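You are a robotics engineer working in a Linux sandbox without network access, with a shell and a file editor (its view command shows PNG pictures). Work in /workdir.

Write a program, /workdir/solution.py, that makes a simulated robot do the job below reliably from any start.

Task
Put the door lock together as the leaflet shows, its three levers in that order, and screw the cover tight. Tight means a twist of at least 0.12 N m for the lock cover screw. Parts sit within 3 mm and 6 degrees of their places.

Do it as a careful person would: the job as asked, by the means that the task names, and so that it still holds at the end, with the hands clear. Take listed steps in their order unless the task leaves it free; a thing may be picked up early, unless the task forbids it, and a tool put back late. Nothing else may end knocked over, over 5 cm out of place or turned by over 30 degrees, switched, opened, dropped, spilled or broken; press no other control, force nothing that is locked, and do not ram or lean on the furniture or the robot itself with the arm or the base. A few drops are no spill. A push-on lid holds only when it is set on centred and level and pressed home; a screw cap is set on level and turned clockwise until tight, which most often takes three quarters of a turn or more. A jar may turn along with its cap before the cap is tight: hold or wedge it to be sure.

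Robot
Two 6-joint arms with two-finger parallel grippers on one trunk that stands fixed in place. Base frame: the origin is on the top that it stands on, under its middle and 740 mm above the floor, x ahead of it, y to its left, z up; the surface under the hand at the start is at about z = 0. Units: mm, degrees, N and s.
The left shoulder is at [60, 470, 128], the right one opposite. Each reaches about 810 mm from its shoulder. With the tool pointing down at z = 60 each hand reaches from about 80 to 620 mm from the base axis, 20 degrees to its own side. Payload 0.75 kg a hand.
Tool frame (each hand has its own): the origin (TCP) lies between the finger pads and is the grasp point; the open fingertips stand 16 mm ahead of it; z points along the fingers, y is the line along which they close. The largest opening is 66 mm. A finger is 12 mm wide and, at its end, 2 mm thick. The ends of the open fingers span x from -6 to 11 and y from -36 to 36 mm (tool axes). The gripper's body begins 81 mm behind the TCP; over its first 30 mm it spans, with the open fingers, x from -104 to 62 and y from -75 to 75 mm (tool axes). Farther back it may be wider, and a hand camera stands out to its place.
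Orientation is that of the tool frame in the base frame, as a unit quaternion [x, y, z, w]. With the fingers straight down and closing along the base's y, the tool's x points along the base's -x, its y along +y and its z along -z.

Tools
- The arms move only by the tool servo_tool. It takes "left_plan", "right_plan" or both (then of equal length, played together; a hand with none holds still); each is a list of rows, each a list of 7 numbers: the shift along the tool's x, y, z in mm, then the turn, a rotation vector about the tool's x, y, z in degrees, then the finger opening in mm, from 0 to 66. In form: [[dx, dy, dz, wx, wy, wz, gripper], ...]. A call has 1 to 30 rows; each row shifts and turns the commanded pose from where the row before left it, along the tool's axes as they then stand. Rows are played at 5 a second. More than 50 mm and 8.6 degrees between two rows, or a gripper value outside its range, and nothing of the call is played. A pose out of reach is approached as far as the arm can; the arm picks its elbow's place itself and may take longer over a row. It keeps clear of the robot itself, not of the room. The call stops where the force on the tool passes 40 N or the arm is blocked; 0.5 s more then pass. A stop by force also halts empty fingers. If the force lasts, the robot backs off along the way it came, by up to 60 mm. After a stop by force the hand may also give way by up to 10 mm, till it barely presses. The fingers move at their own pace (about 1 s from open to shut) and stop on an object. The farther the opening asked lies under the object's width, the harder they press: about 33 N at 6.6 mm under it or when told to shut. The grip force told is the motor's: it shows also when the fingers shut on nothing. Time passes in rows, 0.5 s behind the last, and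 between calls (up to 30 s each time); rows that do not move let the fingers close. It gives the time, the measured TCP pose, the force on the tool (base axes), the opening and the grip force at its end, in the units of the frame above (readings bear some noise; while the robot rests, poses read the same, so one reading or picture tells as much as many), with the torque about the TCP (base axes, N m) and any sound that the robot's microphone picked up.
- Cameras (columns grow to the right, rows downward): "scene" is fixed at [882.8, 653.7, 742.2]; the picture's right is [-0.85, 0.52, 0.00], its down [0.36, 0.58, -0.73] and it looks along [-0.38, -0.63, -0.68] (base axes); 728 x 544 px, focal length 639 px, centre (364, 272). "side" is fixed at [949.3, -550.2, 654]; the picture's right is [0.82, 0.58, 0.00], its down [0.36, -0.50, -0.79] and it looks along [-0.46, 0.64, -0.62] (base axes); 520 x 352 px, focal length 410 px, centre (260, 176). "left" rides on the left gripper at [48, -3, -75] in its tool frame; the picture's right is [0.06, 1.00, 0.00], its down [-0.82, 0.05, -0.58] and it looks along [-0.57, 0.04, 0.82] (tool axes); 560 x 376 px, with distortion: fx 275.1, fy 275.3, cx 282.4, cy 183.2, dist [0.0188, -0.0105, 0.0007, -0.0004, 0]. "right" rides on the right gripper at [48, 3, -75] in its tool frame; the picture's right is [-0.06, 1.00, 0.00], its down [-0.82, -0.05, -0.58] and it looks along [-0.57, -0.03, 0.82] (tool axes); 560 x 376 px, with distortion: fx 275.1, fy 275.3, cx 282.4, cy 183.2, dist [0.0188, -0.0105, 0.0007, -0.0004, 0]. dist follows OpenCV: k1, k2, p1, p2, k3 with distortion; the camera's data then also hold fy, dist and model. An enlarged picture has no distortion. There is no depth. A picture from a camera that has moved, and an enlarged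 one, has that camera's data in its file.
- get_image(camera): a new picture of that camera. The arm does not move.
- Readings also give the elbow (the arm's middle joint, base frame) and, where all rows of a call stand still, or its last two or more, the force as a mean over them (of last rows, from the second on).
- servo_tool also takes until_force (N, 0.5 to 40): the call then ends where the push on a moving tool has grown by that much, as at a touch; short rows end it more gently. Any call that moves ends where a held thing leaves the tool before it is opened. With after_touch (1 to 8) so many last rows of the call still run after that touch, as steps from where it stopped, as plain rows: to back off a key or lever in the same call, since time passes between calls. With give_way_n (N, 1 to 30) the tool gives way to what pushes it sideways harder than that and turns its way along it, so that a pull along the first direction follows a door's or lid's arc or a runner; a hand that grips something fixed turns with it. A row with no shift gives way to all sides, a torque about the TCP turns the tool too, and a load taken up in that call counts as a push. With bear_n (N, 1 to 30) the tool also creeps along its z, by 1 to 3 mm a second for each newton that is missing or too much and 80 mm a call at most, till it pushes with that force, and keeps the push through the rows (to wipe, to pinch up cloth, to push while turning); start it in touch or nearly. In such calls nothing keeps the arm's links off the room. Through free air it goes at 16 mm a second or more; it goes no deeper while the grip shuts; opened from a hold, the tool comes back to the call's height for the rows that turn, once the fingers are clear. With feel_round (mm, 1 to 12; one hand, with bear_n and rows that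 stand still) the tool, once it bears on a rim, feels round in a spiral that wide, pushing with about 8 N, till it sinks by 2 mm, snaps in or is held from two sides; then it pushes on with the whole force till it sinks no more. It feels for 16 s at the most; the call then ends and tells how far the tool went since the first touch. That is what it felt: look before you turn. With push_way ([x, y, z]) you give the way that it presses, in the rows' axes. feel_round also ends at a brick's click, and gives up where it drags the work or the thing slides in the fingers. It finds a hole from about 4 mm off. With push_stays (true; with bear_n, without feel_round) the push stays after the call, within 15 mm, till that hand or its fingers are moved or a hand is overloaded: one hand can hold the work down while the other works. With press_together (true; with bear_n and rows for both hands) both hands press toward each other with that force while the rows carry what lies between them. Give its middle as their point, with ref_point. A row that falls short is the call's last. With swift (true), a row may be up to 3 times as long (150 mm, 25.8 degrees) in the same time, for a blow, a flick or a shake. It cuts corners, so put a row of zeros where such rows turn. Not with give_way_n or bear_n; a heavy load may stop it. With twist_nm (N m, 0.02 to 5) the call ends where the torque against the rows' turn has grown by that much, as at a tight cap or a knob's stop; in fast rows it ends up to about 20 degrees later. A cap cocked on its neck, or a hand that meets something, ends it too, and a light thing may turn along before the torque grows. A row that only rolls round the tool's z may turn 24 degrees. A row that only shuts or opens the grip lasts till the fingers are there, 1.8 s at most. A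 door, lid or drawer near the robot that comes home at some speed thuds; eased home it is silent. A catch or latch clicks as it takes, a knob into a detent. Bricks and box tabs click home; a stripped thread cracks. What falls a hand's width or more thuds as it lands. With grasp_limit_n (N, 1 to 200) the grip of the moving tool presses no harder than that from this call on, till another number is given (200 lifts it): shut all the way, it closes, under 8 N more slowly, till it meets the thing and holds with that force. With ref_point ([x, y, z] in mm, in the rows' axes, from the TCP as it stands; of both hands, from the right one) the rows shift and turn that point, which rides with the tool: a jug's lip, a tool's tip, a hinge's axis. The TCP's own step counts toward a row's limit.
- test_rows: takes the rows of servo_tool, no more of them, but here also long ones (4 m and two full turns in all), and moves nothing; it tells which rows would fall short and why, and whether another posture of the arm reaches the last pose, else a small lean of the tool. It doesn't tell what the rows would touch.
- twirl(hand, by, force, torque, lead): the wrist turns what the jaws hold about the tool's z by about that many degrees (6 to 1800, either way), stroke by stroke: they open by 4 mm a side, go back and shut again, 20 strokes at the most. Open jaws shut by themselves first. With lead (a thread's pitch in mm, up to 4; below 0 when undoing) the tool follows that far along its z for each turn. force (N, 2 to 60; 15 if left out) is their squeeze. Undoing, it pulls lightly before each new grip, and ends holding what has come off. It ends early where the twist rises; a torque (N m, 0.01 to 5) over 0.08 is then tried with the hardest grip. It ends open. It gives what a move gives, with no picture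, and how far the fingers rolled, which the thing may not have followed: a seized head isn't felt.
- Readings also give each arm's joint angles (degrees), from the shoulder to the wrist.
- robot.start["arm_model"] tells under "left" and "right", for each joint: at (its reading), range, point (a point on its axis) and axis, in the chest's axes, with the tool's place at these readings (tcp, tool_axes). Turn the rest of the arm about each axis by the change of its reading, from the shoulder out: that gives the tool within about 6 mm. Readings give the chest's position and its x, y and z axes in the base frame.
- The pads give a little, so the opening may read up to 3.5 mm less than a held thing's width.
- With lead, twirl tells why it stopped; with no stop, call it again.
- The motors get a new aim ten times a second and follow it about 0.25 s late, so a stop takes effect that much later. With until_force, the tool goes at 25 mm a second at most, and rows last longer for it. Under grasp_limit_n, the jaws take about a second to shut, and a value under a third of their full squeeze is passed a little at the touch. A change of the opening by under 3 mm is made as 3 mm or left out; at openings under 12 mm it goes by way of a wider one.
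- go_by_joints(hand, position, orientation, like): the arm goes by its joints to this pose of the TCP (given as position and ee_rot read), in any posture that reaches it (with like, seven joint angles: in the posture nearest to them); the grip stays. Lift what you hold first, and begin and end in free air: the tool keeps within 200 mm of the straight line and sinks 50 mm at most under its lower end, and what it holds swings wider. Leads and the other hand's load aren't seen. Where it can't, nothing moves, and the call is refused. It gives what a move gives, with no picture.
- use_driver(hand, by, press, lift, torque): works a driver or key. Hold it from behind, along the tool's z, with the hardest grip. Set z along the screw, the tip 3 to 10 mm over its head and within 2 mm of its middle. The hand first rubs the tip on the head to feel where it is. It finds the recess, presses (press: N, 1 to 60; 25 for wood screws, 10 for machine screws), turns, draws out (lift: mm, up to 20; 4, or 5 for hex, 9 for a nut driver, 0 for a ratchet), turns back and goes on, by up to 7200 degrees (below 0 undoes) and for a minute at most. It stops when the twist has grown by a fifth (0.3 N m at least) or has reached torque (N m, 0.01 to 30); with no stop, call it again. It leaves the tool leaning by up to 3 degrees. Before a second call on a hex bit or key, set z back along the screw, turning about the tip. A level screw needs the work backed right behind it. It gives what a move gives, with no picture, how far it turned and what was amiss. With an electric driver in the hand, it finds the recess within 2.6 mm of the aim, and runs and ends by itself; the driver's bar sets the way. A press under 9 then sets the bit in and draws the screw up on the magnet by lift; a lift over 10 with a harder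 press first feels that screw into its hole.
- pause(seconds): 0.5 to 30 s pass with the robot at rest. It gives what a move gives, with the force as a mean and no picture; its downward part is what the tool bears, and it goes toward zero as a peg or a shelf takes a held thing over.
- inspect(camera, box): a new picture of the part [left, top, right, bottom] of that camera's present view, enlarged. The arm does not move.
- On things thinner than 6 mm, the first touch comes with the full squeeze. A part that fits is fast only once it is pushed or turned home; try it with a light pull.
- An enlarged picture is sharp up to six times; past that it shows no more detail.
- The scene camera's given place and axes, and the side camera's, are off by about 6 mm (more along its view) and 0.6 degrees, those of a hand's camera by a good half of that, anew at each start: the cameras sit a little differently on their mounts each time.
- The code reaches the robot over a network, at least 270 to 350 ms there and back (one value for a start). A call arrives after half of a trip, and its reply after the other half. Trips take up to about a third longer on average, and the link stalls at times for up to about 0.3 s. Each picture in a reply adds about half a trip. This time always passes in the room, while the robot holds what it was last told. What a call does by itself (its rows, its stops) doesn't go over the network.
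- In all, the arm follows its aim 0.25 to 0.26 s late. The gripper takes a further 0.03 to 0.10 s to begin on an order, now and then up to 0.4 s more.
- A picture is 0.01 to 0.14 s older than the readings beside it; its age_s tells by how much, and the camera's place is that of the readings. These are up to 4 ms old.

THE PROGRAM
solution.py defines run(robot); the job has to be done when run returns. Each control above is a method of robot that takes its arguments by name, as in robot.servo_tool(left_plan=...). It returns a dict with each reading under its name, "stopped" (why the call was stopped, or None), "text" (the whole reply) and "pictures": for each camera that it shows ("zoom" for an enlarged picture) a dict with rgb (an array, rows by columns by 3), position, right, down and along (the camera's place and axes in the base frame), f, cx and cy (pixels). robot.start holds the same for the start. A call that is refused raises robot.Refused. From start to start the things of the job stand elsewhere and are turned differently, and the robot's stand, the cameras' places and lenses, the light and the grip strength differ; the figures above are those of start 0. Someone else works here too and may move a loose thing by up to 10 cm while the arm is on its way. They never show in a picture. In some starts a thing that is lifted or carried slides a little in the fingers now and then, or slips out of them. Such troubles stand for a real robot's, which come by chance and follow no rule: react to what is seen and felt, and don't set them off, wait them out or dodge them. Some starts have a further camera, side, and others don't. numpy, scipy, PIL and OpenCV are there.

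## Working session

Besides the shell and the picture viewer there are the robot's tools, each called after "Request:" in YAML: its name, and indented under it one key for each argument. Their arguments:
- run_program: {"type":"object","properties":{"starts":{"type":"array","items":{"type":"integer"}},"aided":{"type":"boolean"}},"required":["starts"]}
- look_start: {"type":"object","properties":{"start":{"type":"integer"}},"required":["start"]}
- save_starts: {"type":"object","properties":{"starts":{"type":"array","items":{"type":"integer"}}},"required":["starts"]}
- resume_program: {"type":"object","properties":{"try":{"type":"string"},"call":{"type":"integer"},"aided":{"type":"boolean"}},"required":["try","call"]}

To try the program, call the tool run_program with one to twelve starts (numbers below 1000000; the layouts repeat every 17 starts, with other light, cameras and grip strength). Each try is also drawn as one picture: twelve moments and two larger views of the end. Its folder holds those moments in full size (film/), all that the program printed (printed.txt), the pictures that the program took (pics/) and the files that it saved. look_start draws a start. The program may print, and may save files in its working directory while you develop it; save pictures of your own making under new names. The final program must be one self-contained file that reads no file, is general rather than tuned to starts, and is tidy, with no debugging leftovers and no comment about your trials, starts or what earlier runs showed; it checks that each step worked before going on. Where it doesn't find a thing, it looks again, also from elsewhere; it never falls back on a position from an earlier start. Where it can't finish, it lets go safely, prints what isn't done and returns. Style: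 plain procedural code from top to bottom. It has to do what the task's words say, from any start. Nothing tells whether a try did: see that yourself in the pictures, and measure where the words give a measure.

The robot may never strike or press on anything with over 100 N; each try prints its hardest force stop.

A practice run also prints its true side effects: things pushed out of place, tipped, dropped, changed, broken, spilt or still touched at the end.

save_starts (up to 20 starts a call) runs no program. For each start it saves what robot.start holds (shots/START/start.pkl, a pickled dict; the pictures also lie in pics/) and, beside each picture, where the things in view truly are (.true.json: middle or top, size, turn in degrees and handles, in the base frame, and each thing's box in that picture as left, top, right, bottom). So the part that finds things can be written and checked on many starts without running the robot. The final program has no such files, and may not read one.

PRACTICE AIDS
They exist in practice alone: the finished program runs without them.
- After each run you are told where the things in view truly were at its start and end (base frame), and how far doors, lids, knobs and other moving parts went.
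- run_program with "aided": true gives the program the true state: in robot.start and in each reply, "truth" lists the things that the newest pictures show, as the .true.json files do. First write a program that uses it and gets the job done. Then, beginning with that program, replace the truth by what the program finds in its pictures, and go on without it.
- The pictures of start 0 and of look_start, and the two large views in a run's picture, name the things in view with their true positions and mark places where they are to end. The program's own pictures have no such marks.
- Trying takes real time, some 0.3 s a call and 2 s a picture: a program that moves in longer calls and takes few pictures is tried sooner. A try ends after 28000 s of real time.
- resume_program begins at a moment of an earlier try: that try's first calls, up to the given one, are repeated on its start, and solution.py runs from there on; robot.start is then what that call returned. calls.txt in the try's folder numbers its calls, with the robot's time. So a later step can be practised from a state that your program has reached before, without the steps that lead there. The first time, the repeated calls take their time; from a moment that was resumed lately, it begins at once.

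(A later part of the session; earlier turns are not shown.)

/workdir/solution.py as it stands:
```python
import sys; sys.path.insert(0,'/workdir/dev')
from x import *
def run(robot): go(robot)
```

```bash
cd /workdir && cat src/80_grips.py src/82_pick.py src/83_regrasp.py src/84_seat.py
```

```text
# ---------------------------------------------------------------- ways to hold a thing, and its seat in the case


def pinches(points, spins, width, depths, leans=range(-50, 51, 10), cost=0.0):
    """Rows of (pose of the fingertips on the thing, its width there, cost); a deep grip is better than a shallow one."""
    return [(shift(*point) @ spin @ ry(lean) @ rz(flip) @ DOWN @ shift(0, 0, depth), width, cost + (max(depths) - depth) / 6)
            for point, spin, lean, flip, depth in itertools.product(points, spins, leans, (0, 180), depths)]


def around(axis, step=15):
    return [axis(a) for a in range(0, 360, step)]


ROUND = range(-180, 180, 10)
GRIPS = {
    "latch": pinches(dots((-12, -4, 6), 0, 4.6), around(rx, 180), 8.1, (-0.5, 1, 2.5), ROUND)
    + pinches(dots((-12, -4, 6), 0, 4.6), [rx(90), rx(-90)], 9.3, (0.5, 2)),
    "follower": pinches([(0, 0, 12)], around(rz), 16.1, (0, 2, 4))
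    + pinches([(0, 0, 7.8)], [rz(90)], 32, (1.5, 3), ROUND, 1.0) + pinches([(0, 0, 3)], [rx(180)], 14.1, (1.5,), cost=0.5),
    "spring": pinches([(0, 0, 0)], around(rx, 10), 9.8, (1, 2.2)),
    "dead bolt": pinches(dots((-36, -33), 0, 9), [rx(0)], 21.8, (0, 1.5)) + pinches([(-52, 0, 7)], [rx(0)], 21.8, (0, 3), cost=0.8)
    + pinches([(-38, 0, 6.2)], around(rx, 180), 21.8, (0, 3), ROUND, 0.6) + pinches([(-38, 0, 6.2)], [rx(90), rx(-90)], 12.5, (0, 4)),
    **dict.fromkeys(LEVERS, pinches(dots((-10, -2), 0, 1.5), around(rx, 180), 20.2, (0, 1, 2.5), ROUND)
                    + pinches([(5, 0, 1.5)], [rx(90), rx(-90)], 3, (0, 3))),
    "cover": pinches([(2, 2, 9)], around(rz), 22.2, (0, 2, 4)),
    **dict.fromkeys(SCREWS, pinches([(0, 0, 11.8)], around(rz, 10), 9, (0.7, 1.7, 2.7), range(0, 121, 8))
                    + pinches([(0, 0, 4.3)], around(rz, 10), 4.7, (1.3,), (64, 76, 88, 100, 125, 140, 155), 0.5)
                    + pinches([(0, 0, 7)], [T @ rx(-76) for T in around(rz, 10)], 15, (2.4,), (-15, 0, 15), 1.0)),
    "driver": [(T @ shift(TIP[0, 3], 0, 0), *rest) for T, *rest in pinches([(0, 0, 72)], around(rz, 180), 32.2, (8,), [0])]
    + pinches([(0, 0, 72)], around(rz), 33.3, (4,), range(20, 91, 10), 1.0),
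    "case": pinches(dots((-58, -30, 0, 30, 58), (-45.5, 45.5), 40), [rz(0)], 3, (4, 7), range(-40, 41, 10))
    + pinches(dots(71.5, (-30, 0, 30), 40), [rz(90)], 3, (4, 7), range(-40, 41, 10))}
GRIPS = {name: tuple(map(np.array, zip(*rows))) for name, rows in GRIPS.items()}

FROM_BEHIND = np.where(np.arange(len(GRIPS["driver"][0])) < 4, 0, np.inf)

PARTS = ["latch", "follower", "spring", "dead bolt", *LEVERS, "cover", *SCREWS]
SEATS = {"latch": shift(-32, 27, FLOOR + 0.7), "follower": shift(2, 2, FLOOR) @ rz(46), "spring": shift(37.2, 27.1, FLOOR + 4.9),
         "dead bolt": shift(-26, -26, FLOOR), **{name: shift(-5, -26, FLOOR + 3 + 3 * k) for k, name in enumerate(LEVERS)},
         "cover": shift(0, 0, WALL + 0.2), **{name: shift(x, y, 41) for name, (x, y) in zip(SCREWS, SCREW_HOLES)},
         "driver": shift(60, 75, 9.5) @ rz(90)}
BASES = {**dict.fromkeys(PARTS, "case"), "driver": "tool board"}
ALIKE = {"follower": around(rz, 180), "spring": [a @ b for a in around(rz, 180) for b in around(rx, 10)],
         **dict.fromkeys(SCREWS + ["driver"], around(rz, 10))}
# How high above its seat a part may be let go, and by how much it may be rolled on its way in.
DROPS = {"spring": (2.5, 3.5, 4.5), "dead bolt": (0, 1.5, 3, 4.5), **dict(zip(LEVERS, ((5, 6.5, 8), (2, 3.5, 5), (0, 1, 2.5))))}
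ROLLS = {"latch": (0, -4, 4), "dead bolt": (0, -4, 4), **dict.fromkeys(LEVERS, (0, -5, 5))}


def slant(T):
    """The cost of a hand that leans, above all sideways or with its camera low."""
    lean, side = np.degrees(np.arccos((-T[..., 2, 2]).clip(-1, 1))), np.degrees(np.arcsin(np.abs(T[..., 2, 1]).clip(0, 1)))
    return np.where(lean < 58, (lean / 40) ** 3 + np.minimum((side / 7) ** 2, side / 12) + T[..., 2, 0].clip(None, 0) ** 2, np.inf)


def relief(points):
    """The height of what stands on the bench around these points, the case and the leaflet apart."""
    heights = np.zeros((400, 250), np.uint8)
    bodies = [apply(place(name), body) for name in things() if not set(chain(name)) & {"case", "leaflet", *HANDS}
              for body in MODELS[name]["bodies"]]
    for body in sorted(bodies, key=lambda body: body[:, 2].max()):
        cv2.fillConvexPoly(heights, cv2.convexHull((body[:, :2] / 4 + (0, 200)).round().astype(np.int32)), body[:, 2].max())
    cells = np.nan_to_num(points[..., :2] / 4 + (0, 200)).round().astype(int).clip(0, (249, 399))
    return cv2.dilate(heights, np.ones((7, 7)))[cells[..., 1], cells[..., 0]]


def body_room(T):
    """The gap between the corners of the gripper's body and the bench, the leaflet or the things that stand about."""
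    points = np.vstack([BODY, fence(83, 75, -97) - (25, 0, 0)]) @ np.swapaxes(T[..., :3, :3], -1, -2) + T[..., None, :3, 3]
    gaps = points[..., 2] - (relief(points) - 10.0).clip(0)
    if "leaflet" in state:
        gaps = np.minimum(gaps, -depth_in(MODELS["leaflet"]["solids"], apply(inv(place("leaflet")), points)))
    return gaps.min(-1)


def effort(hand, T):
    """The cost of holding the hand at T, or at each pose of a stack."""
    hard = strain(hand, T)
    return np.where((hard < 0.85) & (body_room(T) > 12), 4 * hard ** 2, np.inf) + slant(T)


def seatings(name):
    """The poses, in its base's frame, in which a thing may be brought to its seat."""
    return np.array([SEATS[name] @ rx(roll) @ alike for roll in ROLLS.get(name, [0]) for alike in ALIKE.get(name, [np.eye(4)])])


def around_seat(name):
    """A thing's base with the parts that go in before it, in the base's frame."""
    before = PARTS[:PARTS.index(name)] if name in PARTS else []
    return [(MODELS[other], SEATS.get(other, np.eye(4)), radius_of(other)) for other in [BASES[name]] + before]


def drop_for(name, seating, grip, width):
    """How high above its seat a part in this grip is best let go, and the cost of the fingers' want of room there."""
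    scene, choices = around_seat(name), []
    for drop in DROPS.get(name, [0]):
        free = room(gripper(round(width + 1.5)), shift(0, 0, drop) @ seating @ grip, scene, 2.5)
        choices.append((tightness(free) + drop / 8, drop))
        if free >= 2.5:
            break
    return min(choices)


def tightness(free):
    return np.inf if free < 0.1 else (2.5 - min(free, 2.5)) ** 2 / 4


@functools.cache
def seatable(name):
    """Rows of (grip, pose of the fingertips in the base's frame, cost) that bring a thing to its seat."""
    poses, widths, _ = GRIPS[name]
    known, out = {}, []
    for seating in seatings(name):
        tips = seating @ poses
        for k in np.flatnonzero((tips[:, 2, 2] < -0.55) & (np.abs(tips[:, 2, 1]) < 0.088)):
            key = tuple(tips[k].round(1).flat)
            if key not in known:
                cost, drop = drop_for(name, seating, poses[k], widths[k]) if fits_between(name, k) else (np.inf, 0)
                known[key] = shift(0, 0, drop) @ tips[k], cost
            if known[key][1] < np.inf:
                out.append((k, *known[key]))
    return tuple(map(np.array, zip(*out)))


@functools.cache
def fits_between(name, k):
    """Whether the fingers touch the thing only where they are meant to."""
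    poses, widths, _ = GRIPS[name]
    return name == "spring" or apart(fingers(widths[k] + 1), poses[k], MODELS[name], np.eye(4), 1) > 0
# ---------------------------------------------------------------- picking up and putting down


def backed(T, mm):
    """T moved up by mm, square to the line along which the fingers close."""
    return shift(*unit(UP - T[2, 1] * T[:3, 1]) * mm) @ T


def grip_room(name, T, k, scene):
    """The cost of the fingers' want of room in taking grip k on a thing at T, and the opening to come with."""
    pose, width, choices = T @ GRIPS[name][0][k], GRIPS[name][1][k], []
    free = room(gripper(round(width)), pose, scene, 2.5) if fits_between(name, k) else 0
    for spare, cost in ((15, 0), (9, 0.4), (5, 1.5)) if free > 0.1 else ():
        model, least = gripper(round(width + spare)), free
        for mm in (0, 6, 15, 35):
            least = room(model, backed(pose, mm), scene + [(MODELS[name], T, radius_of(name))], least)
        choices.append((tightness(least) + cost, round(width + spare)))
        if least >= free - 0.2:
            break
    return min(choices, default=(np.inf, 66))


def best_grip(hand, name, T, later):
    """The cost, number and opening of the best grip on a thing at T; later is what each grip costs afterwards."""
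    poses, _, extra = GRIPS[name]
    costs, scene, best = extra + later + effort(hand, T @ poses), surroundings(name), (np.inf, 0, 66)
    for k in np.argsort(costs):
        if costs[k] >= best[0]:
            break
        cost, width = grip_room(name, T, k, scene)
        if costs[k] + cost < best[0] and arm_room(hand, readings_for(hand, T @ poses[k])) > 0:
            best = costs[k] + cost, k, width
    return best


def seat_costs(hand, name):
    """What it costs to bring a part to its seat, for each grip."""
    k, tips, costs = seatable(name)
    out = np.full(len(GRIPS[name][0]), np.inf)
    np.minimum.at(out, k, costs + effort(hand, place(BASES[name]) @ tips))
    return out


def insist(camera, name, least, astray=np.zeros(6)):
    if not look_at(camera, name, least, astray):
        now["missed"][name] = place(name)[:3, 3]
        raise Trouble("the %s is not where it was" % name)


def reach_for(hand, name, k, width):
    """Bring the open fingers to grip k, looking at the thing on the way down."""
    def pose():
        return place(name) @ GRIPS[name][0][k]
    planned = pose()
    travel(hand, backed(planned, 45), 66)
    insist(hand, name, 0.5, adrift(name, 3, 4))
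    if not near(planned, pose(), 30, 12):
        raise Trouble("the %s lies otherwise than it seemed" % name)
    glide(hand, backed(pose(), 16), 15, width=width)
    settle(hand, backed(pose(), 14), 2.5, 4, 2)
    insist(hand, name, 0.42, adrift(name, 1.5, 2))
    glide(hand, backed(pose(), 2), 6)
    settle(hand, pose(), 1.2, 0.7, 1.2, 12)


def grasp(hand, name, k):
    """Shut the fingers on the thing."""
    width = set_fingers(hand, 0, 3)
    if not -4.5 < width - GRIPS[name][1][k] < 2.5:
        loosen(name, adrift(name, 3, 8))
        raise Trouble("the fingers did not get hold of the %s" % name)


def pick(hand, name, k, width):
    reach_for(hand, name, k, width)
    grasp(hand, name, k)
    axis = place(name)[:3, 2]
    way = 55 * axis if name == "driver" and axis[2] > 0.9 else 35 * UP
    hand_over(name, hand)
    loosen(name, (0.8, 1.2, 0.8, 2, 2, 3))
    glide(hand, shift(*way) @ tip(hand), 8, free=False)
    check_load(hand, name)


def check_load(hand, name):
    """See how the thing now lies in the fingers."""
    loosen(name, (0.3, 0.1, 0.3, 0.3, 1, 0.3))
    if width_of(hand) < 0.5 or not any(look_at(hand, name, 0.38, adrift(name, *astray)) for astray in ((2, 4), (6, 14))):
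        raise Trouble("the %s is not in the fingers as it should be" % name)


def let_go(hand, width, onto=None):
    """Open the fingers without a jerk and draw them up."""
    relax(hand)
    load = load_of(hand)
    if load:
        hand_over(load, onto)
        loosen(load, (0.8, 0.8, 1.5, 2, 2, 2))
    set_fingers(hand, min(width, 66), 3)
    start = tip(hand)
    play(hand, [readings_for(hand, backed(start, mm)) for mm in (4, 8, 13, 20, 30, 42)], free=False)
# ---------------------------------------------------------------- putting a thing down to take it anew

YAWS = np.array(around(rz))
# Pairs of an attitude in which a thing may be let go on the bench, and the one in which it then comes to rest.
TOPPLES = [(rx(roll), rx(0)) for roll in (0, -20, 20, -40, 40, -55, 55)] + [(ry(pitch), rx(0)) for pitch in (-20, 20, -68, 68)]
RESTS = {
    "follower": TOPPLES[:3] + [(rx(side * roll), rx(side * 90)) for side in (-1, 1) for roll in (90, 105)],
    "spring": [(T, T) for T in around(rx, 10)], "cover": TOPPLES[:1],
    "driver": [(rx(98) @ T, rx(98) @ T) for T in around(rz)],
    **dict.fromkeys(["latch", "dead bolt", *LEVERS], TOPPLES),
    **dict.fromkeys(SCREWS, [(rx(tilt) @ T, rx(76) @ T) for T in around(rz, 10) for tilt in (56, 76, 110)])}
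TOLL = 3.0


def gaps_on_bench(points, names):
    """How far these points, given as complex numbers, are from the footprints of the named things."""
    free = np.ones((700, 500), np.uint8)
    for name in names:
        cv2.fillConvexPoly(free, cv2.convexHull((corners_of(name)[:, :2] / 2 + (0, 350)).round().astype(np.int32)), 0)
    gaps = 2 * cv2.distanceTransform(free, cv2.DIST_L2, 5)
    return gaps[(points.imag / 2 + 350).round().astype(int).clip(0, 699), (points.real / 2).round().astype(int).clip(0, 499)]


def free_spot(hand, name):
    """A bare place on the bench or a board, near the thing, where the hand can lean in any direction."""
    points = (np.arange(280, 571, 10)[:, None] + 1j * np.arange(-500, 501, 10)).ravel()
    others = [other for other in things() if other != name and carrier[other] not in HANDS]
    tall = [other for other in others if corners_of(other)[:, 2].max() > 40]
    costs = ((SIZES[name] + 30 - gaps_on_bench(points, others)).clip(0) * 8 + (150 - gaps_on_bench(points, tall)).clip(0)
             + np.abs(np.abs(points - complex(*shoulder[hand][:2, 3])) - 360) + 0.2 * np.abs(points - complex(*place(name)[:2, 3])))
    return shift(points[costs.argmin()].real, points[costs.argmin()].imag, 0)


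def on_bench(name, attitude):
    T = attitude @ shift(*-MIDDLES[name])
    return shift(0, 0, -corners_of(name, T)[:, 2].min()) @ T


def spot_costs(hand, name, spot, attitude, grips, widths):
    """The cost, by yaw and grip, of holding a thing on the spot; and by grip, how high it has to be for the fingers' sake."""
    tips = on_bench(name, attitude) @ grips
    drops = (0.8 - tips[:, 2, 3] + 5 * np.abs(tips[:, 2, 0]) + (widths / 2 + 5) * np.abs(tips[:, 2, 1])).clip(0)
    costs, good = np.full((len(YAWS), len(grips)), np.inf), (slant(tips) < 7) & (drops < 7)
    costs[:, good] = effort(hand, spot @ YAWS[:, None] @ tips[good])
    return costs, drops


def put_costs(hand, name, spot, later, grips, widths):
    """The cost, by way of resting, yaw and grip, of putting a thing down and taking it again; and the drops."""
    poses, spans, extra = GRIPS[name]
    useful, rows = np.isfinite(later), []
    for attitude, rest in RESTS[name]:
        costs, drops = spot_costs(hand, name, spot, attitude, grips, widths)
        if np.isfinite(costs).any():
            again, lifts = spot_costs(hand, name, spot, rest, poses[useful], spans[useful])
            costs += (again + (extra + later)[useful] + np.where(lifts > 0, np.inf, 0)).min(1, initial=np.inf)[:, None]
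        rows.append((costs + TOLL + drops / 3 + norm(gap(attitude, rest)) / 40, drops))
    return tuple(map(np.array, zip(*rows)))


def detour_costs(hand, name, spot, later):
    """What each grip costs afterwards, if the thing may be put down once more on its way."""
    return np.minimum(later, put_costs(hand, name, spot, later, *GRIPS[name][:2])[0].min((0, 1)))


def put_plan(hand, name, spot, later):
    """The cost and pose of the best way to put down a thing as it lies in the fingers."""
    grip, scene = inv(state[name]), surroundings(name)
    costs, drops = (table[..., 0] for table in put_costs(hand, name, spot, later, grip[None], np.array([width_of(hand)])))
    for way, yaw in zip(*np.unravel_index(np.argsort(costs, axis=None)[:40], costs.shape)):
        T = shift(0, 0, drops[way] + 0.5) @ spot @ YAWS[yaw] @ on_bench(name, RESTS[name][way][0])
        if costs[way, yaw] < np.inf and room(gripper(width_of(hand) + 6), shift(0, 0, 4) @ T @ grip, scene) > 3:
            return costs[way, yaw], T
    return np.inf, None


def put_down(hand, name, T):
    """Set the held thing on the bench at T, and see where it comes to rest."""
    goal = T @ inv(state[name])
    travel(hand, shift(0, 0, 25) @ goal)
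    glide(hand, shift(0, 0, 3) @ goal, 8)
    settle(hand, goal, 5, 1, 3, free=False)
    let_go(hand, width_of(hand) + 8)
    now["missed"][name] = place(name)[:3, 3]
# ---------------------------------------------------------------- bringing a thing to its seat

# The height above its seat at which a thing first meets its base, and how far off its seat it may be left.
ENTRIES = {"latch": 15, "follower": 4.6, "spring": 12.3, "dead bolt": 22, **dict(zip(LEVERS, (19, 16, 13))), "cover": 6.2,
           **dict.fromkeys(SCREWS, 5.2), "driver": 36}
SLACK = {"latch": (1.8, 3), "follower": (1.5, 4), "spring": (2.4, 5), "dead bolt": (1.6, 3), **dict.fromkeys(LEVERS, (1.6, 3.5)),
         "cover": (1.3, 1.2), **dict.fromkeys(SCREWS, (1.6, 9)), "driver": (8, 14)}


def seat_plan(hand, name, options):
    """The cost, pose and drop of the best of these ways to seat a thing as it lies in the fingers."""
    grip = inv(state[name])
    costs, choices = effort(hand, place(BASES[name]) @ options @ grip), []
    for i in np.argsort(costs)[:4]:
        cost, drop = drop_for(name, options[i], grip, width_of(hand) + 1)
        choices.append((costs[i] + cost, options[i], drop))
    return min(choices, key=lambda item: item[0])


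def look_at_seat(hand, name):
    """See the held thing and the base under it in the same light."""
    base = BASES[name]
    check_load(hand, name)
    loosen(base, adrift(base, 0.2, 0.1))
    seat = corners_of(name, place(base) @ SEATS[name])
    view = zoom(hand, np.vstack([seat, corners_of("case")[8:16]]), 10) if base == "case" else zoom(hand, seat, 40)
    seen = [observe(other, view, 0.42, adrift(other, 1, 1)) for other in [base] + ["cover"] * (name in SCREWS)]
    if not any(seen):
        now["missed"][base] = place(base)[:3, 3]
        raise Trouble("the %s is not where it was" % base)
    if name in SCREWS:
        look_from_afar(name, "cover")


def look_from_afar(*names):
    """See these things together with each camera that stands off."""
    for camera in fixed_cameras() + list(now["witnesses"]):
        view = zoom(camera, np.vstack([corners_of(name) for name in names]), 8)
        for name in names[::-1]:
            observe(name, view, 0.55 if name in SCREWS else 0.48)


def sink(hand, goal, drop):
    """Lower the thing in short steps, bearing lightly and steering where it catches."""
    push, caught = np.zeros(3), 0
    while caught < 7:
        left = tip(hand)[2, 3] - goal(drop)[2, 3]
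        if left < 0.7:
            break
        play(hand, [readings_for(hand, shift(*push) @ goal(drop + max(left - 3.5, -0.3)))], free=False)
        miss = gap(tip(hand), goal(drop))
        if left + miss[2] > 0.8:
            push, caught = push / 2, 0
        else:
            push, caught = (push + np.r_[0.7 * miss[:2], -1.2]).clip(-4, 4), caught + 1


def insert(hand, name, seating, drop):
    def goal(height):
        return place(BASES[name]) @ shift(0, 0, height) @ seating @ inv(state[name])
    travel(hand, goal(ENTRIES[name] + 16))
    if name in SCREWS:
        call_witness(hand, place(name)[:3, 3] - 20 * UP)
    look_at_seat(hand, name)
    for _ in range(5):
        glide(hand, goal(ENTRIES[name] + 5), 6, free=False)
        look_at_seat(hand, name)
        settle(hand, goal(ENTRIES[name] + 2.5), 0.7, 1.5, 0.6, 10)
        sink(hand, goal, drop)
        look_at_seat(hand, name)
        if gap(goal(drop), tip(hand))[2] < 1.5:
            break
    else:
        raise Trouble("the %s does not go down into its seat" % name)
    if name in ("latch", "spring", "dead bolt"):
        settle(hand, goal(drop + 0.3), 0.8, 1.5, 2, 6, free=False)
    let_go(hand, width_of(hand) + 5, BASES[name])


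def seat_error(name):
    """How far a thing is from its seat, in mm and degrees; round things may be spun."""
    T, seat = inv(place(BASES[name])) @ place(name), SEATS[name]
    if name in SCREWS + ["driver"]:
        return norm((T - seat)[:3, 3].clip((-np.inf, -np.inf, 0))), angle(T[:3, 2], UP)
    if name == "spring":
        return norm((T - seat)[:3, 3]), 90 - abs(90 - angle(T[:3, 0], seat[:3, 0]))
    return norm((T - seat)[:3, 3]), min(norm(gap(T, seat @ alike)[3:]) for alike in ALIKE.get(name, [np.eye(4)]))


def seated(name):
    return name in state and name not in now["missed"] and all(np.less(seat_error(name), SLACK[name]))


def review(hand, name):
    """Look, with open fingers, at how a thing has come to rest on its base."""
    set_fingers(hand, 66, 4)
    look_at(hand, BASES[name], 0.42, adrift(BASES[name], 1, 1))
    insist(hand, name, 0.42, adrift(name, 2, 5))
    if not seated(name) or name in SCREWS:
        look_from_afar(name, BASES[name])
```

```bash
cd /workdir && cat src/86_case.py src/88_drive.py src/90_run.py; cat dev/x.py
```

```text
# ---------------------------------------------------------------- bringing the case within a hand's reach


def span_costs(hand, cells, tips, costs):
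    """For each (x, y, yaw) of the case, the least cost of having the hand at any of these poses in the case's frame."""
    wrists = (tips @ inv(TIP) @ shift(0, 0, -WRIST))[:, :3, 3]
    order = np.argsort(costs)
    order = order[np.unique((wrists[order] / 18).round(), axis=0, return_index=True)[1]]
    toward = (complex(*shoulder[hand][:2, 3]) - cells[:, 0] - 1j * cells[:, 1]) * np.exp(-1j * np.radians(cells[:, 2]))
    spans = distance.cdist(np.column_stack([toward.real, toward.imag, np.full(len(cells), shoulder[hand][2, 3])]), wrists[order])
    return (costs[order] + np.interp(spans, (550, 570, 583, 592, 598, 700), (0, 0.3, 1, 2.2, 8, 60))).min(1)


def work_costs(hand, names, cells):
    """For each (x, y, yaw) of the case, the cost of fitting these parts with this hand."""
    total = np.zeros(len(cells))
    for name in names:
        k, tips, costs = seatable(name)
        poses, _, extra = GRIPS[name]
        picks = np.minimum(effort(hand, place(name) @ poses), 3) if name in state else 0 * extra
        total += span_costs(hand, cells, tips, costs + extra[k] + picks[k] + slant(tips))
        if name in SCREWS:
            total += 2 * span_costs(hand, cells, (SEATS[name] @ shift(0, 0, 14) @ GRIPS["driver"][0])[:1], np.zeros(1))
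    return total


def bench_room(cells):
    """For each (x, y, yaw) of the case, its gap to the other things on the bench."""
    ends = np.array([95 + 70j, -95 + 70j, -95 - 70j, 95 - 70j])
    outline = np.linspace(ends, np.roll(ends, 1), 14, endpoint=False).ravel()
    points = cells[:, :1] + 1j * cells[:, 1:2] + outline * np.exp(1j * np.radians(cells[:, 2:]))
    return gaps_on_bench(points, [name for name in things() if not set(chain(name)) & {"case", *HANDS}]).min(1)


def case_route(hand, names):
    """Poses that take the case, clear of the other things, to where the hand can fit these parts best."""
    T = place("case")
    steps = np.arange(-18, 19)
    grid = np.stack(np.meshgrid(T[0, 3] + 10 * steps, T[1, 3] + 12 * steps, heading(T[:3, 0]) + 6 * steps, indexing="ij"), -1)
    here = (18, 18, 18)
    gaps = bench_room(grid.reshape(-1, 3)).reshape(grid.shape[:3])
    allowed = (gaps >= min(4, gaps[here])) & (grid[..., 0] <= max(T[0, 3], 520))
    toll = np.where(allowed, 0.01 * (12 - gaps).clip(0), np.inf)
    moves = np.stack(np.meshgrid(*[(-1, 0, 1)] * 3, indexing="ij"), -1)
    fares = norm(moves * (0.04, 0.05, 0.12), axis=-1)
    costs = np.full(gaps.shape, np.inf)
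    costs[here] = 0
    for _ in range(36):
        costs = np.minimum(costs, ndimage.grey_erosion(costs, structure=-fares, mode="nearest") + toll)
    reached = np.isfinite(costs)
    totals = costs + 0.8 * (costs > 0)
    totals[reached] += work_costs(hand, names, grid[reached]) + 0.03 * (12 - gaps[reached]).clip(0)
    route = [np.unravel_index(totals.argmin(), totals.shape)]
    while route[-1] != here:
        nearby = [tuple(cell) for cell in (route[-1] + moves.reshape(-1, 3)).clip(0, 36)]
        route.append(min((costs[cell] + fare, cell) for cell, fare in zip(nearby, fares.flat) if cell != route[-1])[1])
    return [shift(*grid[cell][:2], 0) @ rz(grid[cell][2]) for cell in route[-2::-1]]


def slide_case(step, pivot):
    """Take it that the case went along with this step of a point on it."""
    state["case"] = shift(*pivot[:2] + step[:2], 0) @ rz(step[5]) @ shift(*-pivot[:2], 0) @ state["case"]
    slip = np.r_[np.radians(np.cross(UP, state["case"][:3, 3] - pivot)), UP] * (2 + 0.3 * abs(step[5]) + 0.1 * norm(step[:3]))
    loosen("case", np.outer(slip, slip) + np.diag([2.0, 2.0, 0, 0, 0, 0]))


def case_grip(hand, handle, route):
    """The cost, number and opening of the best grip for leading the case along the route."""
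    T = place("case")
    grips = inv(T) @ place(handle) @ GRIPS[handle][0]
    step = gap(T, route[min(5, len(route) - 1)])
    spin, arms = 65 * np.radians(step[5]), grips[:, :3, 3] @ T[:3, :3].T
    twist = np.abs(65 * spin - np.cross(arms, step[:3])[:, 2]) / np.hypot(norm(step[:2]), spin)
    efforts = np.array([effort(hand, pose @ grips) for pose in route[:14]])
    return best_grip(hand, handle, place(handle), 2 * efforts.clip(0, 6).mean(0) + efforts[:4].max(0) / 4 + twist / 20)


def drag_case(hand, handle, k, width, route):
    """Lead the case along as much of the route as one grip allows."""
    reach_for(hand, handle, k, width)
    grasp(hand, handle, k)
    grip, unloaded, stuck = inv(place("case")) @ place(handle) @ GRIPS[handle][0][k], bias[hand], 0
    try:
        while route and stuck < 4:
            T, start = place("case"), tip(hand)
            left = np.array([norm(gap(T, pose) * (1, 1, 0, 0, 0, 1.5)) for pose in route])
            route = route[left.argmin():]
            stuck = 0 if left.argmin() else stuck + 1
            if len(route) == 1 and left.min() < 6:
                break
            ahead = route[min(2, len(route) - 1)]
            goal = ahead @ inv(T) @ start
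            goal = frame((rz(gap(start, goal)[5] + heading(start[:2, 1]) - heading((T @ grip)[:2, 1])) @ T @ grip)[:3, :3],
                         np.r_[goal[:2, 3], (T @ grip)[2, 3]])
            if effort(hand, goal) == np.inf or room(gripper(width_of(hand)), goal, surroundings(*PARTS, "case")) < 3:
                break
            doubt[hand] = 3 * SCATTER ** 2
            glide(hand, goal, 8)
            slide_case(gap(start, tip(hand)), start[:3, 3])
            if not any(look_at(camera, "case", 0.45) for camera in fixed_cameras() + [hand]):
                break
    finally:
        bias[hand] = unloaded
        let_go(hand, width)
        loosen("case", (1.5, 1.5, 0, 0, 0, 1.5))
    insist(hand, "case", 0.42, adrift("case", 3, 3))


def bring_case(hand, names):
    """Move the case, by a wall or by the cover's boss, until the hand can fit these things with ease."""
    handle = "cover" if seated("cover") else "case"
    for _ in range(6):
        route = case_route(hand, names)
        if not route:
            return
        grips = {mover: case_grip(mover, handle, route) for mover in HANDS}
        mover = min(HANDS, key=lambda mover: grips[mover][0] + 2 * (mover != hand))
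        if grips[mover][0] == np.inf:
            return
        make_way_for(mover)
        drag_case(mover, handle, *grips[mover][1:], route)
# ---------------------------------------------------------------- turning the screws

LEAD, HOME = 0.8, 36.2    # the thread's pitch, and the height of a screw's foot when its head bears on the cover
TWIST = 0.22              # N m read at the wrist: the 0.12 asked for, and the most that the wrist's own friction adds


def hole_of(screw, height=0.0):
    """The point this high above the cover, on the screw's axis."""
    return apply(place("case"), (*SEATS[screw][:2, 3], WALL + 2.6 + height))


def standing(screw):
    """The gap between a screw's head and the cover."""
    return (inv(place("case")) @ place(screw))[2, 3] - HOME


def over_hole(hand, screw, height, roll, tool):
    """The hand with the tool, a frame that rides on it, upright over the screw's hole."""
    return facing_pose(hand, hole_of(screw, height), 0, roll) @ swing(tool[:3, 2], -UP) @ shift(*-tool[:3, 3])


def free_rolls(hand, screw, tool):
    """The first and last roll of the longest clockwise stroke for which the hand has reach and room."""
    def free(roll):
        T = over_hole(hand, screw, 0, roll, tool)
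        return bool(effort(hand, T) < np.inf and room(gripper(34), T, partner(hand)) > 15)
    runs = [list(rolls) for good, rolls in itertools.groupby(range(155, -156, -10), free) if good]
    rolls = max(runs, key=len, default=[0])
    if rolls[0] - rolls[-1] < 60:
        raise Trouble("the %s hand has no room to turn the %s" % (hand, screw))
    return rolls[0], rolls[-1]


def bring_holes(hand, screws):
    """Move the case if the hand cannot hold the driver upright over these screws with ease."""
    if max(effort(hand, facing_pose(hand, hole_of(screw, 75), 0, 0)) for screw in screws) > 2.2:
        bring_case(hand, screws)


def turn_wrist(hand, degrees):
    send(hand, [command[hand] + (0, 0, 0, 0, 0, degrees * k / 14) for k in range(1, 15)], degrees=23)


def run_down(hand, screw):
    """Spin a screw that stands in its hole down to the cover with the fingertips."""
    pinch, left = shift(-2.5, 0, 0) @ DOWN, standing(screw) / LEAD * 360 + 60
    make_way_for(hand)
    first, last = free_rolls(hand, screw, pinch)
    travel(hand, over_hole(hand, screw, 30, first, pinch), 18)
    insist(hand, "cover", 0.42, adrift("cover", 2, 2))
    glide(hand, over_hole(hand, screw, 13, first, pinch), 8)
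    settle(hand, over_hole(hand, screw, 12, first, pinch), 1.5, 2)
    while left > 0:
        insist(hand, "cover", 0.42)
        settle(hand, over_hole(hand, screw, max(0.7, standing(screw) / 2), first, pinch), 0.9, 0.7, 1, 12)
        if not 6 < set_fingers(hand, 0) < 10.5:
            break
        stroke = min(first - last, left + 30)
        sunk, left = np.clip(standing(screw), 0, LEAD * stroke / 370), left - 0.97 * stroke
        believe(screw, shift(*SEATS[screw][:2, 3], HOME + standing(screw) - sunk), (0.2, 0.2, 1, 1, 1, 1), on="case")
        loosen("case", (2.5, 2.5, 0, 0, 0, 1.5))
        turn_wrist(hand, stroke)
        set_fingers(hand, 17)
        turn_wrist(hand, -stroke)
    let_go(hand, 17)
    review(hand, screw)


def engage(hand, screw, roll):
    """Set the driver's tip into the recess of the screw's head."""
    def goal(height):
        return over_hole(hand, screw, standing(screw) + 4.1 + height, roll, state["driver"])
    travel(hand, goal(24))
    for height in (12, 3, 3, 3, 3):
        check_load(hand, "driver")
        insist(hand, "cover", 0.42, adrift("cover", 1, 1))
        look_from_afar("driver", "cover")
        settle(hand, goal(height), 1, 1.5, 0.8)
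        if height == 3:
            if settle(hand, goal(-0.8), 1, 0.9, 1, 6, free=False):
                return
            glide(hand, goal(7), 5, free=False)
    raise Trouble("the driver does not find the recess of the %s" % screw)


def drive(hand, screw):
    """Press the driver into the screw's head and turn it in small steps. Gives the twist that it then bears."""
    call_witness(hand, hole_of(screw))
    first, last = free_rolls(hand, screw, state["driver"])
    first, twists = min(first, last + 220), [0.0]
    engage(hand, screw, first)
    for down, degrees in [(2.4, 0)] * 3 + [(0, 8)] * ((first - last) // 8):
        off = (hole_of(screw) - place("driver")[:3, 3])[:2]
        if norm(off) > 9 or twists[-1] > 0.36 or min(twists[-5:]) > TWIST:
            break
        aim = shift(*0.7 * off, -down) @ links(hand, command[hand])[2] @ state["driver"] @ rz(-degrees) @ inv(state["driver"])
        twists.append(-tip(hand)[:3, 2] @ send(hand, [solve(hand, aim)])[hand + "_wrist_torque"])
    relax(hand)
    loosen("case", (2, 2, 0, 0, 0, 3))
    glide(hand, shift(0, 0, 24) @ tip(hand), 5, free=False)
    return min(twists[-2:])
# ---------------------------------------------------------------- the job


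def hand_for(name):
    if name not in state:
        return "left" if name in ("cover", "driver", *SCREWS) else "right"
    return nearer_hand((2 * place(name) + place("case"))[:3, 3] / 3)


def bring_in(hand, name):
    """Pick a thing up and seat it; where no grip serves for both, put it down so that it lies better."""
    make_way_for(hand)
    spot, plans = free_spot(hand, name), [seat_costs(hand, name)]
    cost, k, width = best_grip(hand, name, place(name), plans[0])
    while cost > len(plans) * TOLL + 1.5 and len(plans) < 4:
        plans.append(detour_costs(hand, name, spot, plans[-1]))
        cost, k, width = best_grip(hand, name, place(name), plans[-1])
    if cost == np.inf:
        now["missed"][name] = place(name)[:3, 3]
        raise Trouble("the %s hand finds no grip on the %s" % (hand, name))
    pick(hand, name, k, width)
    cost, seating, drop = seat_plan(hand, name, seatings(name))
    detour, T = put_plan(hand, name, spot, plans[-2:][0]) if cost > TOLL else (np.inf, None)
    if detour < cost:
        put_down(hand, name, T)
    elif cost == np.inf:
        raise Trouble("the %s cannot be seated as it lies in the fingers" % name)
    else:
        insert(hand, name, seating, drop)
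        review(hand, name)


def fit_part(name):
    locate("case")
    locate(name)
    if not seated(name):
        hand = hand_for(name)
        bring_case(hand, [other for other in PARTS[PARTS.index(name):] if hand_for(other) == hand])
        bring_in(hand, name)
    return seated(name)


def check_inside():
    """Before the cover hides them, see that the parts which nothing holds down are still in their seats."""
    locate("case")
    hand = look_over(place("case")[:3, 3] + 30 * UP)
    insist(hand, "case", 0.42, adrift("case", 2, 2))
    for name in ("latch", "follower", "spring", LEVERS[-1]):
        if not look_at(hand, name, 0.42, adrift(name, 1, 3)):
            now["missed"][name] = place(name)[:3, 3]
    return all(map(fit_part, PARTS[:7]))


def fit_screw(name):
    if not (fit_part("cover") and fit_part(name)):
        return False
    if standing(name) > 0.5:
        hand = hand_for("driver")
        bring_holes(hand, [name])
        run_down(hand, name)
    return seated(name) and standing(name) < 0.5


def stow_driver():
    """Have the driver stand in its block."""
    if "driver" in now["missed"]:
        now["missed"]["tool board"] = place("tool board")[:3, 3]
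        locate("tool board")
        block = (place("tool board") @ SEATS["driver"])[:3, 3]
        if find_in_seat("driver", look_over(block + 50 * UP), block):
            del now["missed"]["driver"]
    locate("driver")
    if not seated("driver"):
        bring_in(nearer_hand(place("driver")[:3, 3]), "driver")
    return seated("driver")


def tighten_screws():
    """Fetch the driver, give each screw its twist and put the driver back."""
    if not (all(map(fit_screw, SCREWS)) and stow_driver()):
        return False
    hand = hand_for("driver")
    bring_holes(hand, SCREWS)
    make_way_for(hand)
    cost, k, width = best_grip(hand, "driver", place("driver"), FROM_BEHIND)
    if cost == np.inf:
        raise Trouble("the %s hand finds no grip on the driver" % hand)
    pick(hand, "driver", k, width)
    for screw in SCREWS * 4:
        if screw not in now["tight"] and drive(hand, screw) >= TWIST:
            now["tight"].add(screw)
    recover()
    return len(now["tight"]) == len(SCREWS)


def recover():
    """Set down what a hand still holds and bring both hands clear."""
    for hand in HANDS:
        load = load_of(hand)
        if load and width_of(hand) < 0.5:
            now["missed"][load] = place(load)[:3, 3]
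            forget(load)
        elif load:
            glide(hand, shift(0, 0, max(75 - corners_of(load)[:, 2].min(), 0)) @ tip(hand), 8, free=False)
            set_aside(hand, load)
        if not load_of(hand) and tip(hand)[2, 3] < 90:
            let_go(hand, max(width_of(hand) + 6, opening[hand]))


def set_aside(hand, name):
    """Put the driver into its block, and anything else down on a free spot in any way that the hand can."""
    if name == "driver" and seat_plan(hand, name, SEATS[name][None])[0] < np.inf:
        now["witnesses"].discard(other_hand(hand))
        insert(hand, name, SEATS[name], 0)
        return review(hand, name)
    spot = free_spot(hand, name)
    T = put_plan(hand, name, spot, np.zeros(len(GRIPS[name][0])))[1]
    if T is None:
        T = spot @ on_bench(name, frame(place(name)[:3, :3]))
        T = shift(0, 0, max(2 - apply(T @ inv(state[name]), gripper(width_of(hand))["corners"])[:, 2].min(), 0)) @ T
    put_down(hand, name, T)


def withdraw():
    for hand in HANDS:
        park(hand)
    return True


def persist(step, *arguments, tries=10):
    """Repeat a step until it tells that its work is done. Gives None then, else the reason for its failure."""
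    reason = "it did not come right"
    for _ in range(tries):
        try:
            recover()
            if step(*arguments):
                return None
        except (Trouble, now["robot"].Refused) as trouble:
            reason = trouble
    return reason


STEPS = [("finding the parts", survey), *[("fitting the " + name, fit_part, name) for name in PARTS[:7]],
         ("checking the parts in the case", check_inside), ("fitting the cover", fit_part, "cover"),
         *[("fitting the " + name, fit_screw, name) for name in SCREWS],
         ("tightening the screws", tighten_screws), ("putting the driver back", stow_driver)]


def run(robot):
    wake(robot)
    for k, (_, step, *arguments) in enumerate(STEPS):
        reason = persist(step, *arguments)
        if reason:
            print("Not done: %s (%s)." % ("; ".join(title for title, *_ in STEPS[k:]), reason))
            break
    if persist(withdraw, tries=4):
        print("Not done: bringing the hands clear.")
"""Development only: the source pieces plus logging helpers, for experiments run as solution.py."""
import sys; sys.path.insert(0,'/workdir/dev')
from load import *
import time,pickle,traceback
LOG=None
def log(*a):
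    global LOG
    if LOG is None: LOG=open('log.txt','w')
    print('%6.1f'%(now['reading']['time_s'] if 'reading' in now else 0),*[np.round(x,2) if isinstance(x,(float,np.ndarray)) else x for x in a],file=LOG,flush=True)
NAMES={'rim lock case':'case','latch bolt':'latch','latch spring':'spring','spindle follower':'follower','dead bolt':'dead bolt','brass lock lever':'brass lever','blued lock lever':'blued lever','copper lock lever':'copper lever','lock cover':'cover','lock leaflet':'leaflet','short screwdriver':'driver','lock cover board':'tool board','lock parts board':'parts board','lock cover screw':'screw'}
def flat_of(T): return np.r_[T[:3,3],heading(T[:3,0]),angle(T[:3,2],UP)]
shots=[0]
def snap(view,names,tag=''):
    im=draw(view,[(MODELS[n],place(n)) for n in names if n in state],1)
    shots[0]+=1; cv2.putText(im,'%d %s'%(shots[0],tag),(4,16),0,.5,(255,255,0),1); Image.fromarray(im).save('v%03d.jpg'%shots[0],quality=88)
_accept=accept; __all__=None; del __all__
def accept(name,view,T,info):
    step=gap(place(name),T); s=_accept(name,view,T,info)
    log('  saw',name,view['camera'],'step',step,'surprise %.0f'%s,'support %.2f'%support(MODELS[name],place(name),view,neighbours(name))[0]); return s
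import load as _l; _l.accept=accept
def seed(robot):
    """Park, calibrate, and take the furniture from the truth."""
    wake(robot)
    for h in HANDS: park(h); calibrate_fingers(h)
    truth=list(robot.start['truth'])
    for cam in robot.start['pictures']:
        if cam not in HANDS: truth+=[t for t in robot.get_image(camera=cam)['truth'] if t['name'] not in [u['name'] for u in truth]]
    for t in truth:
        if NAMES.get(t['name']) in FURNITURE: believe(NAMES[t['name']],truth_pose(t),(2,2,.2,.05,.05,1))
        if NAMES.get(t['name'])=='driver': believe('driver',shift(*t['centre'][:2],12)@rz(t['yaw']+95),(5,5,2,2,2,5))
    for cam in robot.start['pictures']:
        if cam in HANDS: continue
        for n in FURNITURE[:3]:
            if n in state: observe(n,zoom(cam,corners_of(n),20),.35)
    return truth
def tell(h,tag=''):
    r=now['reading']; log(tag,h,tip(h)[:3,3],'F',np.array(r[h+'_contact_force']),'M',np.array(r[h+'_wrist_torque']),'w',r[h+'_gripper_width'],r[h+'_grasp_force'],r['stopped'])
def traced(fn,fmt):
    """Replace a source function by one that logs its result."""
    f=getattr(_l,fn)
    def g(*a,**k):
        r=f(*a,**k); fmt(r,*a,**k); return r
    setattr(_l,fn,g); globals()[fn]=g
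traced('search',lambda r,name,view,point,att: log('    search',name,view['camera'],point[:2].round(),len(att),'score %.2f'%r[0],flat_of(r[1])))
def tile(view,name,tag=''):
    im=cv2.resize(draw(view,[(MODELS[name],place(name))],2,crop=30),(280,210),interpolation=cv2.INTER_AREA); cv2.putText(im,tag,(3,12),0,.4,(255,255,0),1); return im
def wrapped(fn,before=None,after=None):
    f=getattr(_l,fn)
    def g(*a,**k):
        if before: before(*a,**k)
        try: r=f(*a,**k)
        except Trouble as e: log('!!',fn,e); raise
        if after: after(r,*a,**k)
        return r
    setattr(_l,fn,g); globals()[fn]=g
TILES=[]
def keep(view,names,tag='',size=(400,270)):
    im=draw(view,[(MODELS[n],place(n)) for n in names if n in state],1) if 0 else view['rgb'].copy()
    for i,n in enumerate(names):
        if n in state: im=draw(view,[(MODELS[n],place(n))],1,neighbours(n),im)
    shots[0]+=1; cv2.putText(im,'%d %s'%(shots[0],tag),(4,18),0,.65,(255,255,0),2); Image.fromarray(im).save('v%03d.jpg'%shots[0],quality=85); return shots[0]
def _obs(r,name,view,*a,**k):
    n=keep(view,[name],name+(' ok' if r else ' NO')); log('  observe #%d'%n,name,view['camera'],r,'' if r else 'share %.2f len %d'%tuple(now['last'][:2]))
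wrapped('match',after=lambda r,*a,**k: now.__setitem__('last',r))
wrapped('observe',after=_obs)
wrapped('enter',after=lambda r,name,view,*a: log('ENTER #%d'%keep(view,[name],'enter '+name),name,view['camera'],flat_of(place(name))))
_calls=[0]
wrapped('send',after=lambda r,*a,**k: _calls.__setitem__(0,_calls[0]+1))
wrapped('settle',before=lambda *a,**k: now.__setitem__('c0',_calls[0]),after=lambda r,hand,T,*a,**k: log('  settle',r,'calls',_calls[0]-now['c0'],gap(tip(hand),T)))
wrapped('grasp',after=lambda r,hand,*a: tell(hand,'  grasp'))
wrapped('best_grip',after=lambda r,hand,name,T,*a,**k: log('best_grip',hand,name,r,'lean %.0f'%angle((T@GRIPS[name][0][r[1]])[:3,2],-UP),GRIPS[name][0][r[1]][:3,3]))
def seat_err(name):
    return min((gap(SEATS[name]@a,inv(place(BASES[name]))@place(name)) for a in ALIKE.get(name,[np.eye(4)])),key=lambda g:norm(g[3:]))
def _play(r,hand,path,*a,**k):
    if now.get('insink') and load_of(hand): log('     sink',now['insink'],seat_err(now['insink']),'F',np.array(r[hand+'_contact_force']),true_seat(now['insink']))
wrapped('play',after=_play)
wrapped('sink',before=lambda hand,*a: now.__setitem__('insink',load_of(hand)),after=lambda r,*a: now.pop('insink'))
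wrapped('slide_case',after=lambda r,step,pivot: log('   drag step',step[[0,1,5]],'case',flat_of(place('case'))[[0,1,3]],'F',np.array(now['reading'][now['hand']+'_contact_force'])))
wrapped('drag_case',before=lambda hand,handle,k,w,route: (now.__setitem__('hand',hand),log('DRAG',hand,handle,flat_of(place('case'))[[0,1,3]],'->',flat_of(route[-1])[[0,1,3]],len(route))),after=lambda r,*a: log('DRAGGED',flat_of(place('case'))[[0,1,3]]))
wrapped('seat_plan',after=lambda r,hand,name,*a: log('seat_plan',name,'cost %.2f drop %.1f lean %.0f'%(r[0],r[2],angle((r[1]@inv(state[name]))[:3,2],-UP))))
wrapped('put_plan',after=lambda r,hand,name,*a: log('put_plan',name,'cost %.2f'%r[0],r[1] is not None and flat_of(r[1])))
wrapped('put_down',before=lambda hand,name,T: log('PUT DOWN',name,flat_of(T)))
wrapped('look_at_seat',after=lambda r,hand,name: log('  at seat',name,seat_err(name),true_seat(name)))
wrapped('review',after=lambda r,hand,name: log('REVIEW',name,seated(name),seat_err(name)))
wrapped('locate',before=lambda name: (name not in state or name in now['missed']) and log('LOCATE',name,now['missed'].get(name)))
for _n in ('fit_part','recover','survey','fit_screw','bring_in','run_down'): wrapped(_n)
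TABLES=('state','slots','carrier','shoulder','joints','opening','command','bias','doubt')
def checkpoint(tag):
    n=now['robot'].n
    pickle.dump(({k:v for k,v in now.items() if k!='robot'},{t:getattr(_l,t) for t in TABLES},n),open('cp_%s.pkl'%tag.replace(' ','_'),'wb')); log('CHECKPOINT',tag,'call',n,'cpu %.0f'%time.process_time())
def restore(robot,run,tag):
    a,b,n=pickle.load(open('/workdir/runs/%s/cp_%s.pkl'%(run,tag),'rb')); now.update(a,robot=robot); robot.n=n
    for t in TABLES: getattr(_l,t).update(b[t])
def true_of(name):
    """The truth's entry nearest to the believed place of a thing."""
    c=apply(place(name),MIDDLES[name]); ts=[t for t in now['reading'].get('truth',[]) if NAMES.get(t['name'])==name.split()[-1] or NAMES.get(t['name'])==name]
    t=min(ts,key=lambda t:norm(t['centre']-c),default=None)
    return t and (t['centre'],t['yaw'],t['tilt'])
def true_seat(name):
    """The true middle of a thing relative to its seat, in the base's frame."""
    a,b=true_of(name),true_of(BASES[name])
    return a and b and ('TRUE',(apply(inv(shift(*b[0][:2],0)@rz(b[1])),a[0])-apply(SEATS[name],MIDDLES[name])).round(1).tolist(),'tilt',a[2])
wrapped('turn_wrist',after=lambda r,hand,d: d>0 and log('  stroke',int(d),'w',now['reading'][hand+'_gripper_width'],'z %.1f'%tip(hand)[2,3],[true_of(s) for s in SCREWS if s in state and carrier[s]=='case'],true_of('case')))
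def _drive(r,hand,screw): log('DRIVE',screw,'twist %.2f'%r,now.pop('tw'),true_of(screw),true_of('case'))
wrapped('drive',before=lambda hand,screw: (now.update(tw=[],sc=screw),log('drive from',true_of(screw),true_of('case'),'standing %.1f'%standing(screw))),after=_drive)
wrapped('send',after=lambda r,hand,*a,**k: 'tw' in now and tip(hand)[2,3]<116 and now['tw'].append((round(r[hand+'_wrist_torque'][2]*100),round(r[hand+'_contact_force'][2]),*(place('driver')[:3,3]-hole_of(now['sc'],4.1)).round(1).tolist())))
def _inside(r,*a):
    for n in PARTS[:7]: log('INSIDE',n,true_seat(n),(true_of(n) and true_of('case') and wrap(true_of(n)[1]-true_of('case')[1])))
wrapped('check_inside',after=_inside)
def go(robot,run=None,first=0,last=99):
    """The whole job with checkpoints; or its rest from the checkpoint before step `first` of an earlier run."""
    robot=rec.Rec(robot); t0=time.time()
    if run: restore(robot,run,str(first)); now.setdefault('tight',set())
    else: wake(robot)
    try:
        for k,(title,step,*arguments) in enumerate(STEPS):
            if not first<=k<last: continue
            log('====',k,title,'real %.0f'%(time.time()-t0)); checkpoint(str(k))
            reason=persist(getattr(_l,step.__name__) if step.__name__!='g' else step,*arguments)
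            if reason: log('GAVE UP',title,reason); print('GAVE UP',title,reason); break
        log('==== END',persist(withdraw,tries=4),'real %.0f'%(time.time()-t0),'cpu %.0f'%time.process_time())
    except Exception:
        log('CRASH',traceback.format_exc()); print('CRASH',traceback.format_exc()[-300:])
```

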